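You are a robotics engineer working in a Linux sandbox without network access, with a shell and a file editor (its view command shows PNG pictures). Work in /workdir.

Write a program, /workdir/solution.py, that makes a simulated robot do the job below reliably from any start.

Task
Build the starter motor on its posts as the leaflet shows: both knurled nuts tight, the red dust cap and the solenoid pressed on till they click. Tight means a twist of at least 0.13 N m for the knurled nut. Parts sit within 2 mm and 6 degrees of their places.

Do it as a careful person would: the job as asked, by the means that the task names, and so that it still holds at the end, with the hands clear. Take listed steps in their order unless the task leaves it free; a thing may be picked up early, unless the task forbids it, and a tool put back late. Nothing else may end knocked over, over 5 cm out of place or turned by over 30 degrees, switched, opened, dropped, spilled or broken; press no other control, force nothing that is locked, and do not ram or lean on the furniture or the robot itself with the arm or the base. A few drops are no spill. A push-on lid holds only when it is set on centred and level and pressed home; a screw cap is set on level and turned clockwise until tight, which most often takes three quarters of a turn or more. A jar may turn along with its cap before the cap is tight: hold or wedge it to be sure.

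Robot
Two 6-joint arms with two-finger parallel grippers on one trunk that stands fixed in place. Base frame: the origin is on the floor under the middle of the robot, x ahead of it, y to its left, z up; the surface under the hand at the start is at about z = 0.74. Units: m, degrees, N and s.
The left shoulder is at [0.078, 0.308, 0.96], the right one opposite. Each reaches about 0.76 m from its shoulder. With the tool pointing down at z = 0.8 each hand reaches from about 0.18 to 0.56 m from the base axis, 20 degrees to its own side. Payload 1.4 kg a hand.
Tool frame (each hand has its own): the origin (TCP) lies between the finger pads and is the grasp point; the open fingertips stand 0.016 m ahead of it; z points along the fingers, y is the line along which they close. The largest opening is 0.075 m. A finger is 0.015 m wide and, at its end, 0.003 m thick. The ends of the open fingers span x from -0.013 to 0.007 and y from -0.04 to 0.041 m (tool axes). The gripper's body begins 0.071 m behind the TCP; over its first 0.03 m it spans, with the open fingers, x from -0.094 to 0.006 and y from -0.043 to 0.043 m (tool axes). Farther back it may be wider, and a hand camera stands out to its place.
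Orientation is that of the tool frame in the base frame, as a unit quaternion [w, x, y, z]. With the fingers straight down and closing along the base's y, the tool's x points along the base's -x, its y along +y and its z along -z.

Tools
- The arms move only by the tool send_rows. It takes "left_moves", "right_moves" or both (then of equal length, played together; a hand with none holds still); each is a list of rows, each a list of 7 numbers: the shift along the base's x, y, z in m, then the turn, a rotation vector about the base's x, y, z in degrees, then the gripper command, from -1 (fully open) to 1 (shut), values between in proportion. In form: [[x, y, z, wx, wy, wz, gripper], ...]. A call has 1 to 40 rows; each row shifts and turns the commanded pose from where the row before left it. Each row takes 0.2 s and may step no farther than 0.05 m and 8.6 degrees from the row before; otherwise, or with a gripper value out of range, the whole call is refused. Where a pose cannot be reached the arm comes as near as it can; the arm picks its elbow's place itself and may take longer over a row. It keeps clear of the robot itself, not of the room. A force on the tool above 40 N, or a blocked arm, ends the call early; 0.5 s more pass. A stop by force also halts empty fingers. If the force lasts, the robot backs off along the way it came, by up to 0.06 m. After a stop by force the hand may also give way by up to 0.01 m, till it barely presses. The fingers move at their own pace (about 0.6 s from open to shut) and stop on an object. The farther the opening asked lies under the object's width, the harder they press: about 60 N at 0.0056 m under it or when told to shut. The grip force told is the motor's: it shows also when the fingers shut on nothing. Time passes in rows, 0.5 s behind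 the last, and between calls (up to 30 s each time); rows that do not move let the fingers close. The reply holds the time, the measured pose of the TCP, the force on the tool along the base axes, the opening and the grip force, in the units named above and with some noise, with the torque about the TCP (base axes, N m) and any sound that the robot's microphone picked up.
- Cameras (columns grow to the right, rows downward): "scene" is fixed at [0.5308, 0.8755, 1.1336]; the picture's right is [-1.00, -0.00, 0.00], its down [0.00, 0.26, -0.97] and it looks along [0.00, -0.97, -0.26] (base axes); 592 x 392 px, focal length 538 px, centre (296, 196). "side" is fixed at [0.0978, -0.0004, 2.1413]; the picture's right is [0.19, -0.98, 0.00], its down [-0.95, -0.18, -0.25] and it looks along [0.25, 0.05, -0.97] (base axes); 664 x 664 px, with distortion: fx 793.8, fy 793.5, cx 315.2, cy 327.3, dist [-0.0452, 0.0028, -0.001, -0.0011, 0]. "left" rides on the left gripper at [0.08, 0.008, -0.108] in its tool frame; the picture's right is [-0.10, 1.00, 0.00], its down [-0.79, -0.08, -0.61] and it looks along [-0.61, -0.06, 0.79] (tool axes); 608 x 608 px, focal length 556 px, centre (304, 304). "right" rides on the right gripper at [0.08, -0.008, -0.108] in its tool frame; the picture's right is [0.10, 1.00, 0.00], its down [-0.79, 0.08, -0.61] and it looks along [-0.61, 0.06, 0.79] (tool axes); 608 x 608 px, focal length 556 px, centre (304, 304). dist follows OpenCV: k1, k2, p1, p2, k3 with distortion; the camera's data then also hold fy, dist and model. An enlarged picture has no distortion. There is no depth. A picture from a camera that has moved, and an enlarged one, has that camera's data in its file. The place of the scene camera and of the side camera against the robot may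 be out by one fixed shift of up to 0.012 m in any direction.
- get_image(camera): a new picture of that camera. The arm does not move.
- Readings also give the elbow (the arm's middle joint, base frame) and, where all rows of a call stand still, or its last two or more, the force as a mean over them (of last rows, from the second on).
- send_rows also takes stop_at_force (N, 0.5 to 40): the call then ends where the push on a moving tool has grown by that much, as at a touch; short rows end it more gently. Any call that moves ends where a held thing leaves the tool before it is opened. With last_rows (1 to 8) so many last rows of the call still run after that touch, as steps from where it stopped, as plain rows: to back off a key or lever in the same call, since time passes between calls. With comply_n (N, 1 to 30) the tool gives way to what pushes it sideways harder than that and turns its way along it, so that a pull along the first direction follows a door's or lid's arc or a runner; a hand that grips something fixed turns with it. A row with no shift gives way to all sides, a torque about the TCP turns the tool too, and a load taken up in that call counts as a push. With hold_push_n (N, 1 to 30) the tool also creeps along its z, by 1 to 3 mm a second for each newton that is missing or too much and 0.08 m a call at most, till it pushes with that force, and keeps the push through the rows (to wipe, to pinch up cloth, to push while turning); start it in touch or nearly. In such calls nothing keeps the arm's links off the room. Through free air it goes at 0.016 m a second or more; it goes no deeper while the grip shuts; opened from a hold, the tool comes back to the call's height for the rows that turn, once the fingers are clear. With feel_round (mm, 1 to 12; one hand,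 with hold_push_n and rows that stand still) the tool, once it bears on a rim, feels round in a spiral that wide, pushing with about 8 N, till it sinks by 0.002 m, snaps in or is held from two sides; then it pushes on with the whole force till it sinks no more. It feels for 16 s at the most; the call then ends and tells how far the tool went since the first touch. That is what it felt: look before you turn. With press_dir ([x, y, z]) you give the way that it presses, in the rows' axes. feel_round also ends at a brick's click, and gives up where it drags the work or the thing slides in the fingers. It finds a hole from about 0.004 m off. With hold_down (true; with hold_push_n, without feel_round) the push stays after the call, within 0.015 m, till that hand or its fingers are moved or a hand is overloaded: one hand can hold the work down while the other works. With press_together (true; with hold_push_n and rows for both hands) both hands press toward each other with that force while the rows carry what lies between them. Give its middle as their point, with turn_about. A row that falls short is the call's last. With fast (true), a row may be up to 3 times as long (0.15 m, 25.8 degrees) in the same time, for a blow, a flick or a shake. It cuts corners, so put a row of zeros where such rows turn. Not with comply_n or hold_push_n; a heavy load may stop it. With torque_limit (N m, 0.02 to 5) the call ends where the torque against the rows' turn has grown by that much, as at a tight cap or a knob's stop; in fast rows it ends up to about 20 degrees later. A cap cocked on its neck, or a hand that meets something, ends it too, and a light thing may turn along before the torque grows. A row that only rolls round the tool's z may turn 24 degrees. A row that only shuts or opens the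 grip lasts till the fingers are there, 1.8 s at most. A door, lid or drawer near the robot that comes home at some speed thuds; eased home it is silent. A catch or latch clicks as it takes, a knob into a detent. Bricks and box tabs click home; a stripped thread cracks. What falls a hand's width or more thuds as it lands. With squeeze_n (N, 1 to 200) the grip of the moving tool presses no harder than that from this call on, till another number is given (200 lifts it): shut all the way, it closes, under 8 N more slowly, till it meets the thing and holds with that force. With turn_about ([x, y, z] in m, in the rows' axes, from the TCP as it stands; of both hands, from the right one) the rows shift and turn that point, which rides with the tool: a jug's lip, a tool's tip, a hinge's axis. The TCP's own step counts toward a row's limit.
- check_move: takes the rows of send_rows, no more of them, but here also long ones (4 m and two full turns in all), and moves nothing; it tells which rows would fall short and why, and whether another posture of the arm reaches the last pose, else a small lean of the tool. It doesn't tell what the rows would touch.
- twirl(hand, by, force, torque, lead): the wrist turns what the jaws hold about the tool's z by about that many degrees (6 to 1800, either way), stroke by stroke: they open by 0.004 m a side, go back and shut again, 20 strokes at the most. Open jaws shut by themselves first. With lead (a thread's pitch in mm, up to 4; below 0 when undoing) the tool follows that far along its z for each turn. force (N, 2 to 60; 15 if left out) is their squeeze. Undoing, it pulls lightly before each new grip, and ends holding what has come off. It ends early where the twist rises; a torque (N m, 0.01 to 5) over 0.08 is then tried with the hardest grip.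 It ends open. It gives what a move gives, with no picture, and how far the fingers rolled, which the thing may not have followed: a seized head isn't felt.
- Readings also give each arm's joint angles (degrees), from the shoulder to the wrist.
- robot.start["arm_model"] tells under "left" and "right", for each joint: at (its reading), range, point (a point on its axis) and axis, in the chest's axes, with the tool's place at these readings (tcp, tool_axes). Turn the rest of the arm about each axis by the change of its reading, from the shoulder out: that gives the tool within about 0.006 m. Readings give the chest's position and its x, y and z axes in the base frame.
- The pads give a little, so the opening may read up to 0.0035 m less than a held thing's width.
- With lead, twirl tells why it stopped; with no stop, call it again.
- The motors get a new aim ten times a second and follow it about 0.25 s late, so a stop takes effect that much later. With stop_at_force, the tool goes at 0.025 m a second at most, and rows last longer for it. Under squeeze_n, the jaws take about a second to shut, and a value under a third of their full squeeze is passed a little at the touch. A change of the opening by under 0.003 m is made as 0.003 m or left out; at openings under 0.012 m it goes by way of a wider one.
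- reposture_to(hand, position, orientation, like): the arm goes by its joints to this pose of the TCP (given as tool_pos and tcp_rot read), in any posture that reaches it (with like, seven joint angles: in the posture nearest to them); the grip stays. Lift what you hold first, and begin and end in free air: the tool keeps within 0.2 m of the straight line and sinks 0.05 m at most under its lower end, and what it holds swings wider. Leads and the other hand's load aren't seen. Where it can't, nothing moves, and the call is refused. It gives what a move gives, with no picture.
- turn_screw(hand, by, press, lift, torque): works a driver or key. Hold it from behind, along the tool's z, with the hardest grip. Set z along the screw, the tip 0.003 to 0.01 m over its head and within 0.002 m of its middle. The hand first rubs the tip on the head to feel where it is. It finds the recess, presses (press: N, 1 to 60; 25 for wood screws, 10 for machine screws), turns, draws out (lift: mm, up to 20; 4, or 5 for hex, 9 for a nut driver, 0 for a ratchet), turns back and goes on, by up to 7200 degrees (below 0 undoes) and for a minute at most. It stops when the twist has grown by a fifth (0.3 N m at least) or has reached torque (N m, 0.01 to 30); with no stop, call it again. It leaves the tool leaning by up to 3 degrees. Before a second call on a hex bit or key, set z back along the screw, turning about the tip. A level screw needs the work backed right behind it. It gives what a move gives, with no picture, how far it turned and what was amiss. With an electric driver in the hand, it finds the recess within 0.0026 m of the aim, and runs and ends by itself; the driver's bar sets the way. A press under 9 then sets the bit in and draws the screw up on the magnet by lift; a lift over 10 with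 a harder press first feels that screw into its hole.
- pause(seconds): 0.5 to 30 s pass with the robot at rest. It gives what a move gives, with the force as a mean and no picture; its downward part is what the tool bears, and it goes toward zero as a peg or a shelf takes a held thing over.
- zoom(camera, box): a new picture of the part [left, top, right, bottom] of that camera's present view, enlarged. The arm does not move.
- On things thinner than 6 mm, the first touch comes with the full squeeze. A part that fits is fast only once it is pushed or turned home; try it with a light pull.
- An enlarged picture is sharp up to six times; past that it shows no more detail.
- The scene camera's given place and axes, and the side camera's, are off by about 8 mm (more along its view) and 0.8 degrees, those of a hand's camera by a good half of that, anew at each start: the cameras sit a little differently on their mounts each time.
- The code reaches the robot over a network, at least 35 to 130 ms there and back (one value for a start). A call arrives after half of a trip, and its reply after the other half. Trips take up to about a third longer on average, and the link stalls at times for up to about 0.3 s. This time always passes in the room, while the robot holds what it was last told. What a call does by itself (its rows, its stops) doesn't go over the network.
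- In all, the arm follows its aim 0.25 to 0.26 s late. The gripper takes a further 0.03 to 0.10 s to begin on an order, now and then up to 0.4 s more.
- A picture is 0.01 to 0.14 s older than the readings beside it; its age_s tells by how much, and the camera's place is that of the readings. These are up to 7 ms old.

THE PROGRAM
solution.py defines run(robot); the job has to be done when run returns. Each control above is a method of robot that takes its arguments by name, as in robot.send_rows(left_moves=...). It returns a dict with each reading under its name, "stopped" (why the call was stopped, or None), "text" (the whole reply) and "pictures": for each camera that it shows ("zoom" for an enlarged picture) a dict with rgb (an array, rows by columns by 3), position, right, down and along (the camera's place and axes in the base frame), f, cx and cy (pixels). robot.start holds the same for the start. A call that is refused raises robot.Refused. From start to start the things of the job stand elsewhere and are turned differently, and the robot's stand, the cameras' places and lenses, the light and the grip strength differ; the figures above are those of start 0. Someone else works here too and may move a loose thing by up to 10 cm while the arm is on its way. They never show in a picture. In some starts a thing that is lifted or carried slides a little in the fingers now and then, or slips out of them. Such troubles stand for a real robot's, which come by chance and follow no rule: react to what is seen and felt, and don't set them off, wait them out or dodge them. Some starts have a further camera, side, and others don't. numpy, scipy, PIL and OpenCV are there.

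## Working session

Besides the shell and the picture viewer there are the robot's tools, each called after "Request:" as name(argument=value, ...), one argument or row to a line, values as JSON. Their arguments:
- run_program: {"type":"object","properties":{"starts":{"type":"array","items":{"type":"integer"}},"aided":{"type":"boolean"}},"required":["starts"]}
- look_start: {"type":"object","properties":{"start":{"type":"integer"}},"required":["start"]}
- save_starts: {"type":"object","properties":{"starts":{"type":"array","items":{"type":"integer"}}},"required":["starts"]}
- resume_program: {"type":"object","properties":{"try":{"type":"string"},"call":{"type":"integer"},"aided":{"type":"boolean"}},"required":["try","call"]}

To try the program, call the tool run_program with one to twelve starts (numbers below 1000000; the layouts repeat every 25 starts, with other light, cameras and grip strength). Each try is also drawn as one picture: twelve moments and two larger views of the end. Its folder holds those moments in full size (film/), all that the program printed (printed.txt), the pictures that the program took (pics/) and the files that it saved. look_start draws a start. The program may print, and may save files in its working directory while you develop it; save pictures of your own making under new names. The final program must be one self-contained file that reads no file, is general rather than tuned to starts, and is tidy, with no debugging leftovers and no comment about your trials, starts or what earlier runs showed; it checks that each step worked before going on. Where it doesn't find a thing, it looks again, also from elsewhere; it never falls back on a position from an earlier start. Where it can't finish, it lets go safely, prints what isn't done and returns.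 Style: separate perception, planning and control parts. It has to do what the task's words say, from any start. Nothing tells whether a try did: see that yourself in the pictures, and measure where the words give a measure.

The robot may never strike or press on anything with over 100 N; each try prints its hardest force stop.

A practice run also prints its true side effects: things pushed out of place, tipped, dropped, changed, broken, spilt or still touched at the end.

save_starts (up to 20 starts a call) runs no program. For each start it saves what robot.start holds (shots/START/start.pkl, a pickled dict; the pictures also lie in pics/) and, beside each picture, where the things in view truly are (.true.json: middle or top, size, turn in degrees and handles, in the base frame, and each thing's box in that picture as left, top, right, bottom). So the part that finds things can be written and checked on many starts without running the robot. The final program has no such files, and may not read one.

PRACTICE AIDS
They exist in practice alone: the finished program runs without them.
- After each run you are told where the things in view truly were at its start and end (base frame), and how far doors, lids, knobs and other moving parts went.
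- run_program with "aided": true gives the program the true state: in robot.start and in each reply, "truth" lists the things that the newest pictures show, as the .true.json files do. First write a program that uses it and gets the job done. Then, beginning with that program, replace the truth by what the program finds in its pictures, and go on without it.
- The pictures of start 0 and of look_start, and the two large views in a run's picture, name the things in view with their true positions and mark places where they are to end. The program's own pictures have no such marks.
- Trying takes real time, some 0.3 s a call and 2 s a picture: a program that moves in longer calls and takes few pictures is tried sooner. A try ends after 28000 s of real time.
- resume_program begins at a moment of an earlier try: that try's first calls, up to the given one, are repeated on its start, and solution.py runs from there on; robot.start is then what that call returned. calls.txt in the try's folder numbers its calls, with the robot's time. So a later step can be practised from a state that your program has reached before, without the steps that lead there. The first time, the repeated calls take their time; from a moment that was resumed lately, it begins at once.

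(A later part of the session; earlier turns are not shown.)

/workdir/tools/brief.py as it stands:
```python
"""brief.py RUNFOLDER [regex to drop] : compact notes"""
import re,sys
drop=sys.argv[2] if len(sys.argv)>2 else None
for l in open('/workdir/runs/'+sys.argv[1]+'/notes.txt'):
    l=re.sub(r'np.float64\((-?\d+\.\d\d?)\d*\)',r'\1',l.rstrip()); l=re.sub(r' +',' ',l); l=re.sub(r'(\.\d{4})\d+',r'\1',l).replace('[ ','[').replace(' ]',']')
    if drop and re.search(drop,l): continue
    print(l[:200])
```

```bash
cd /workdir; python tools/brief.py 039_start87 ' (miss|swing|at grip|shut) |turn at (32|44|3[0-9]|4[0-9]) .* T 0.0' | sed -e 's/ heard$//' -e 's/ turn at / /' | cut -c1-170 | awk '!/ load /||/^4[3-9]|^5/'
```

```text
STEP 13 call 531 real 1 in calls 1
312 774.5 == kind knurled nut hand left cost 4.0 tilt 50 lift 0.0 direct True
313 784.6 locate score [0.84] n [120] moved [-1.58 -5.47 0.84 -0.18 0.16 -0.]
323 815.1 wiggle foot [-0.62 0.53 164.73] strain [-0.28 -0.43 0.17 -0.25 -0.25 0.07]
324 817.4 after score [0.82 0.87] n [119 121] moved [-0.44 0.1 0.34 0.11 0.4 1.52] anchors [0.72, 0.72]
STEP 14 call 558 real 78 in calls 73
325 817.4 == kind knurled nut hand right cost 4.1 tilt 50 lift 0.0 direct True
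326 827.6 locate score [0.82] n [121] moved [-1.59 -1.31 -0.05 -0.41 0.45 -0.]
336 858.3 wiggle foot [-1.38 0.52 165.52] strain [-0.21 -0.37 0.19 -0.34 -0.08 0.13]
337 860.6 after score [0.89 0.82] n [120 121] moved [-0.41 0.08 0.29 0.4 0.42 -0.95] anchors [0.71, 0.76]
338 877.2 nut score [0.83 0.85] n [107 122] moved [-0.24 0.13 5.78 -0.2 -0.02 0.04] anchors [0.87 0.77]
343 921.4 nut score [0.82 0.83] n [107 113] moved [-0.27 -0.05 4.15 -0.36 -0.07 0.09] anchors [0.73 0.77]
348 960.5 nut score [0.84 0.86] n [107 97] moved [-0.25 -0.01 2.36 -0.38 0. 0.06] anchors [0.69 0.74]
353 992.8 nut score [0.8 0.79] n [107 105] moved [-0.32 0.02 0.63 -0.23 -0.16 0.06] anchors [0.68 0.75]
355 1015.2 nut score [0.87 0.87] n [107 121] moved [-0.22 0.11 5.54 -0.27 -0.01 0.04] anchors [0.74 0.68]
360 1058.7 nut score [0.79 0.84] n [107 121] moved [-0.19 0.05 3.15 -0.27 0.12 0.02] anchors [0.74 0.64]
365 1096.5 nut score [0.84 0.84] n [107 107] moved [-0.16 -0.06 0.58 -0.43 -0.01 -0.01] anchors [0.74 0.66]
367 1105.4 nut score [0.82 0.83] n [107 107] moved [-0.2 0.03 0.09 -0.38 -0.03 0.] anchors [0.73 0.66]
368 1109.3 3 h 0.05 w 0.0159 T 0.0 s6 -0.32
369 1110.3 6 h 0.01 w 0.0159 T 0.03 s6 -0.34
370 1111.4 9 h -0.03 w 0.0159 T 0.02 s6 -0.18
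371 1112.5 12 h -0.08 w 0.0159 T 0.06 s6 -0.09
372 1113.5 15 h -0.12 w 0.0159 T 0.01 s6 -0.41
373 1114.5 18 h -0.16 w 0.0159 T 0.07 s6 -0.12
374 1115.6 21 h -0.2 w 0.0159 T -0.01 s6 -0.04
375 1116.6 24 h -0.24 w 0.0159 T 0.01 s6 -0.11
376 1117.7 27 h -0.28 w 0.0159 T -0.01 s6 -0.25
383 1128.1 nut score [0.83 0.84] n [107 107] moved [-0.14 0.04 -0.5 -0.27 0.05 0.01] anchors [0.73 0.68]
384 1131.8 3 h -0.54 w 0.0159 T 0.05 s6 -0.16
385 1132.8 6 h -0.59 w 0.0159 T 0.1 s6 -0.19
386 1133.9 9 h -0.63 w 0.0159 T 0.06 s6 -0.84
387 1134.9 12 h -0.67 w 0.0159 T 0.17 s6 -1.28
388 1136.0 15 h -0.71 w 0.0159 T 0.27 s6 -1.37
389 1137.0 18 h -0.75 w 0.0165 T 0.24 s6 -1.37
390 1138.0 21 h -0.79 w 0.0165 T 0.1 s6 -0.71
391 1139.6 24 h -0.84 w 0.0156 T 0.15 s6 -0.79
392 1142.7 nut score [0.83 0.84] n [107 107] moved [-0.16 0.05 -0.49 -0.39 0.12 0.] anchors [0.75 0.68]
393 1151.7 nut score [0.8 0.82] n [107 112] moved [-0.11 0.22 -0.02 -0.15 0.05 0.01] anchors [0.85 0.76]
394 1158.5 3 h -0.06 w 0.0168 T 0.07 s6 -0.24
395 1159.6 6 h -0.1 w 0.0168 T 0.07 s6 -0.21
396 1160.6 9 h -0.14 w 0.0168 T 0.09 s6 -0.34
397 1161.6 12 h -0.18 w 0.0168 T 0.11 s6 -0.34
398 1162.7 15 h -0.23 w 0.0168 T 0.19 s6 -0.6
399 1163.7 18 h -0.27 w 0.0168 T 0.1 s6 -0.98
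400 1164.8 21 h -0.31 w 0.0168 T 0.1 s6 -0.96
401 1165.8 24 h -0.35 w 0.0165 T 0.1 s6 -0.52
402 1167.4 27 h -0.39 w 0.0156 T 0.1 s6 -0.57
403 1168.5 30 h -0.43 w 0.0156 T 0.22 s6 -1.53
404 1169.5 32 h -0.46 w 0.0156 T 0.2 s6 -1.6
405 1173.0 nut score [0.83 0.78] n [107 82] moved [-0.16 0.06 -0.09 -0.41 -0.17 0.] anchors [0.71 0.74]
406 1178.0 3 h -0.13 w 0.0159 T -0.03 s6 -0.07
407 1179.1 6 h -0.17 w 0.0159 T 0.22 s6 -1.72
408 1180.1 9 h -0.21 w 0.0165 T 0.26 s6 -1.56
409 1181.7 12 h -0.25 w 0.0165 T 0.11 s6 -0.88
410 1182.8 15 h -0.29 w 0.0156 T 0.12 s6 -1.15
411 1185.5 nut score [0.85 0.76] n [107 88] moved [-0.18 0.03 -0.06 -0.43 -0.14 0.01] anchors [0.7 0.73]
STEP 15 call 789 real 1073 in calls 1050
412 1189.2 == kind solenoid plunger hand right cost 3.6 tilt 0 lift 0.0 direct True
413 1197.0 locate score [0.79] n [230] moved [-1.27 -3.24 -0.53 -0.4 0.6 -0.15]
421 1229.8 down foot [-0.12 0.28 54.06] strain [-0.03 -0.51 0.95 -0.83 0.02 0.03]
422 1232.1 after score [0.71 0.74] n [172 176] moved [0.07 0.23 0.25 -0.16 -0.14 -0.03] anchors [0.61, 0.67]
STEP 16 call 819 real 1115 in calls 1085
423 1232.1 == kind return spring hand right cost 3.9 tilt 30 lift 0.0 direct True
424 1239.3 locate score [0.58] n [111] moved [-0.53 -0.32 -0.27 -0.09 -0.44 -0.01]
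432 1263.7 down foot [0.19 0.33 89.37] strain [-0.01 0.02 0.12 -0.08 -0.01 -0.07]
433 1266.2 after score [0.7 0.61] n [94 94] moved [-0.14 -0.03 -0.91 -0.69 1.44 -0.08] anchors [0.72, 0.75]
STEP 17 call 844 real 1153 in calls 1116
434 1266.2 == kind solenoid hand right cost 8.0 tilt -40 lift 0.0 direct False
435 1276.1 locate score [0.71] n [471] moved [0.37 -0.19 0.1 0.18 -1.15 0.27]
438 1292.9 set over -3.0121 strain [0.04 0.13 -0. -0.19 0.55 0.06]
439 1294.0 set over -3.0418 strain [-0. 0.46 0.02 -0.25 0.81 0.06]
440 1297.2 == kind solenoid hand right cost 3.5 tilt -10 lift 0.0 direct True
441 1300.7 locate score [0.79] n [484] moved [1.36 -0.96 -1.18 -0.92 0.2 0.98]
444 1317.5 load score [0.73 0.81] n [462 232] anchors [0.76 0.7] moved [0.38 -0.26 1.24 -0.32 -0.2 0.43]
446 1320.7 load score [0.74 0.76] n [458 339] anchors [0.8 0.71] moved [0.01 -0.01 -0.14 0.12 0.02 -0.09]
451 1325.8 load score [0.74 0.76] n [450 389] anchors [0.79 0.72] moved [0.04 -0.02 -0.16 0.02 0.04 0.21]
455 1330.3 down foot [-0.03 0.31 72.72] strain [0.06 0.4 0.08 -0.27 0.34 0.21]
458 1333.7 press push 3 foot [-1.93 -0.3 62.83] strain [-0.07 0.05 -0.1 0.14 0.35 -0.14] F [-5.8, -3.9, 0.8]
459 1335.0 press push 6 foot [-1.51 -0.53 62.04] strain [-0. -0.06 -0.05 0.2 0.22 -0.11] F [1.9, 2.0, 5.3]
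460 1336.2 press push 9 foot [-1.36 -1.45 61.08] strain [0.03 -0.17 -0.02 0.14 0.03 -0.1] F [-4.3, -1.9, 7.1]
461 1337.4 press push 12 foot [-1.33 -1.44 60.6] strain [-0.05 -0.21 -0.06 0.22 0.03 -0.12] F [1.2, 1.1, 11.8]
462 1338.7 press push 15 foot [-1.32 -2.25 58.9] strain [-0.01 -0.28 -0.29 0.46 -0.09 -0.04] F [-2.3, -1.7, 13.4] heard snap
463 1344.0 after score [0.81 0.75] n [472 428] moved [-1.35 0.01 0.54 -0.22 0.54 -0.85] anchors [0.66, 0.68]
464 1358.9 nut score [0.86 0.86] n [107 121] moved [-0.03 0.12 -0.46 -0.32 -0.1 -0.04] anchors [0.77 0.66]
465 1363.7 squeeze sq 30
466 1364.7 1 h -0.47 w 0.0168 T 0.17 s6 -1.09 heard snap
467 1365.8 3 h -0.5 w 0.0165 T 0.09 s6 -0.52 heard snap
468 1367.3 5 h -0.53 w 0.0159 T -0.01 s6 0.1 heard snap
469 1368.4 7 h -0.56 w 0.0159 T 0.24 s6 -1.46 heard snap
470 1369.4 9 h -0.58 w 0.0165 T 0.22 s6 -1.53 heard snap
471 1371.9 nut score [0.84 0.85] n [107 108] moved [-0.07 0.09 -0.36 -0.37 0.07 -0.] anchors [0.76 0.65]
472 1375.7 squeeze sq 45
473 1376.8 1 h -0.37 w 0.0165 T 0.2 s6 -1.09 heard snap
474 1377.8 3 h -0.4 w 0.0165 T 0.11 s6 -0.62 heard snap
475 1378.9 5 h -0.43 w 0.0159 T -0.04 s6 0.11 heard snap
476 1379.9 7 h -0.46 w 0.0156 T 0.26 s6 -1.68 heard snap
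477 1380.9 9 h -0.49 w 0.0165 T 0.29 s6 -1.95 heard snap
478 1383.4 nut score [0.81 0.84] n [107 108] moved [-0.1 0.11 -0.38 -0.26 0.1 -0.] anchors [0.75 0.64]
479 1385.6 squeeze sq 60
480 1386.6 1 h -0.39 w 0.0165 T 0.35 s6 -1.64 heard snap
481 1387.7 3 h -0.42 w 0.0165 T 0.17 s6 -1.24 heard snap
482 1388.7 5 h -0.45 w 0.0156 T 0.0 s6 0.05 heard snap
483 1389.7 7 h -0.48 w 0.0156 T 0.36 s6 -2.1 heard snap
484 1390.8 9 h -0.51 w 0.0159 T 0.51 s6 -2.77 heard snap
485 1393.2 nut score [0.84 0.87] n [107 108] moved [-0.09 0.17 -0.31 -0.41 0.08 0.] anchors [0.75 0.61]
STEP 18 call 937 real 1508 in calls 1456
```

```bash
cd /workdir && ls && wc -l src/*.py dev/*.py
```

```text
dev
old
pics
runs
scratch
shots
solution.py
src
start0
tools
   104 src/a_geometry.py
    78 src/b_kinematics.py
   244 src/c_solids.py
   157 src/d_parts.py
     2 src/devnote.py
   277 src/e_fitting.py
   113 src/f_calibration.py
   186 src/g_world.py
   257 src/h_grasps.py
   213 src/i_routes.py
   271 src/j_arms.py
   186 src/k_sight.py
   101 src/m_mover.py
   167 src/n_handling.py
   329 src/o_insertion.py
   103 src/p_job.py
    99 dev/devjob.py
    26 dev/exp1.py
    29 dev/exp2.py
    20 dev/exp3.py
    24 dev/layouts.py
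    51 dev/measure.py
    59 dev/simple.py
  3096 total
```

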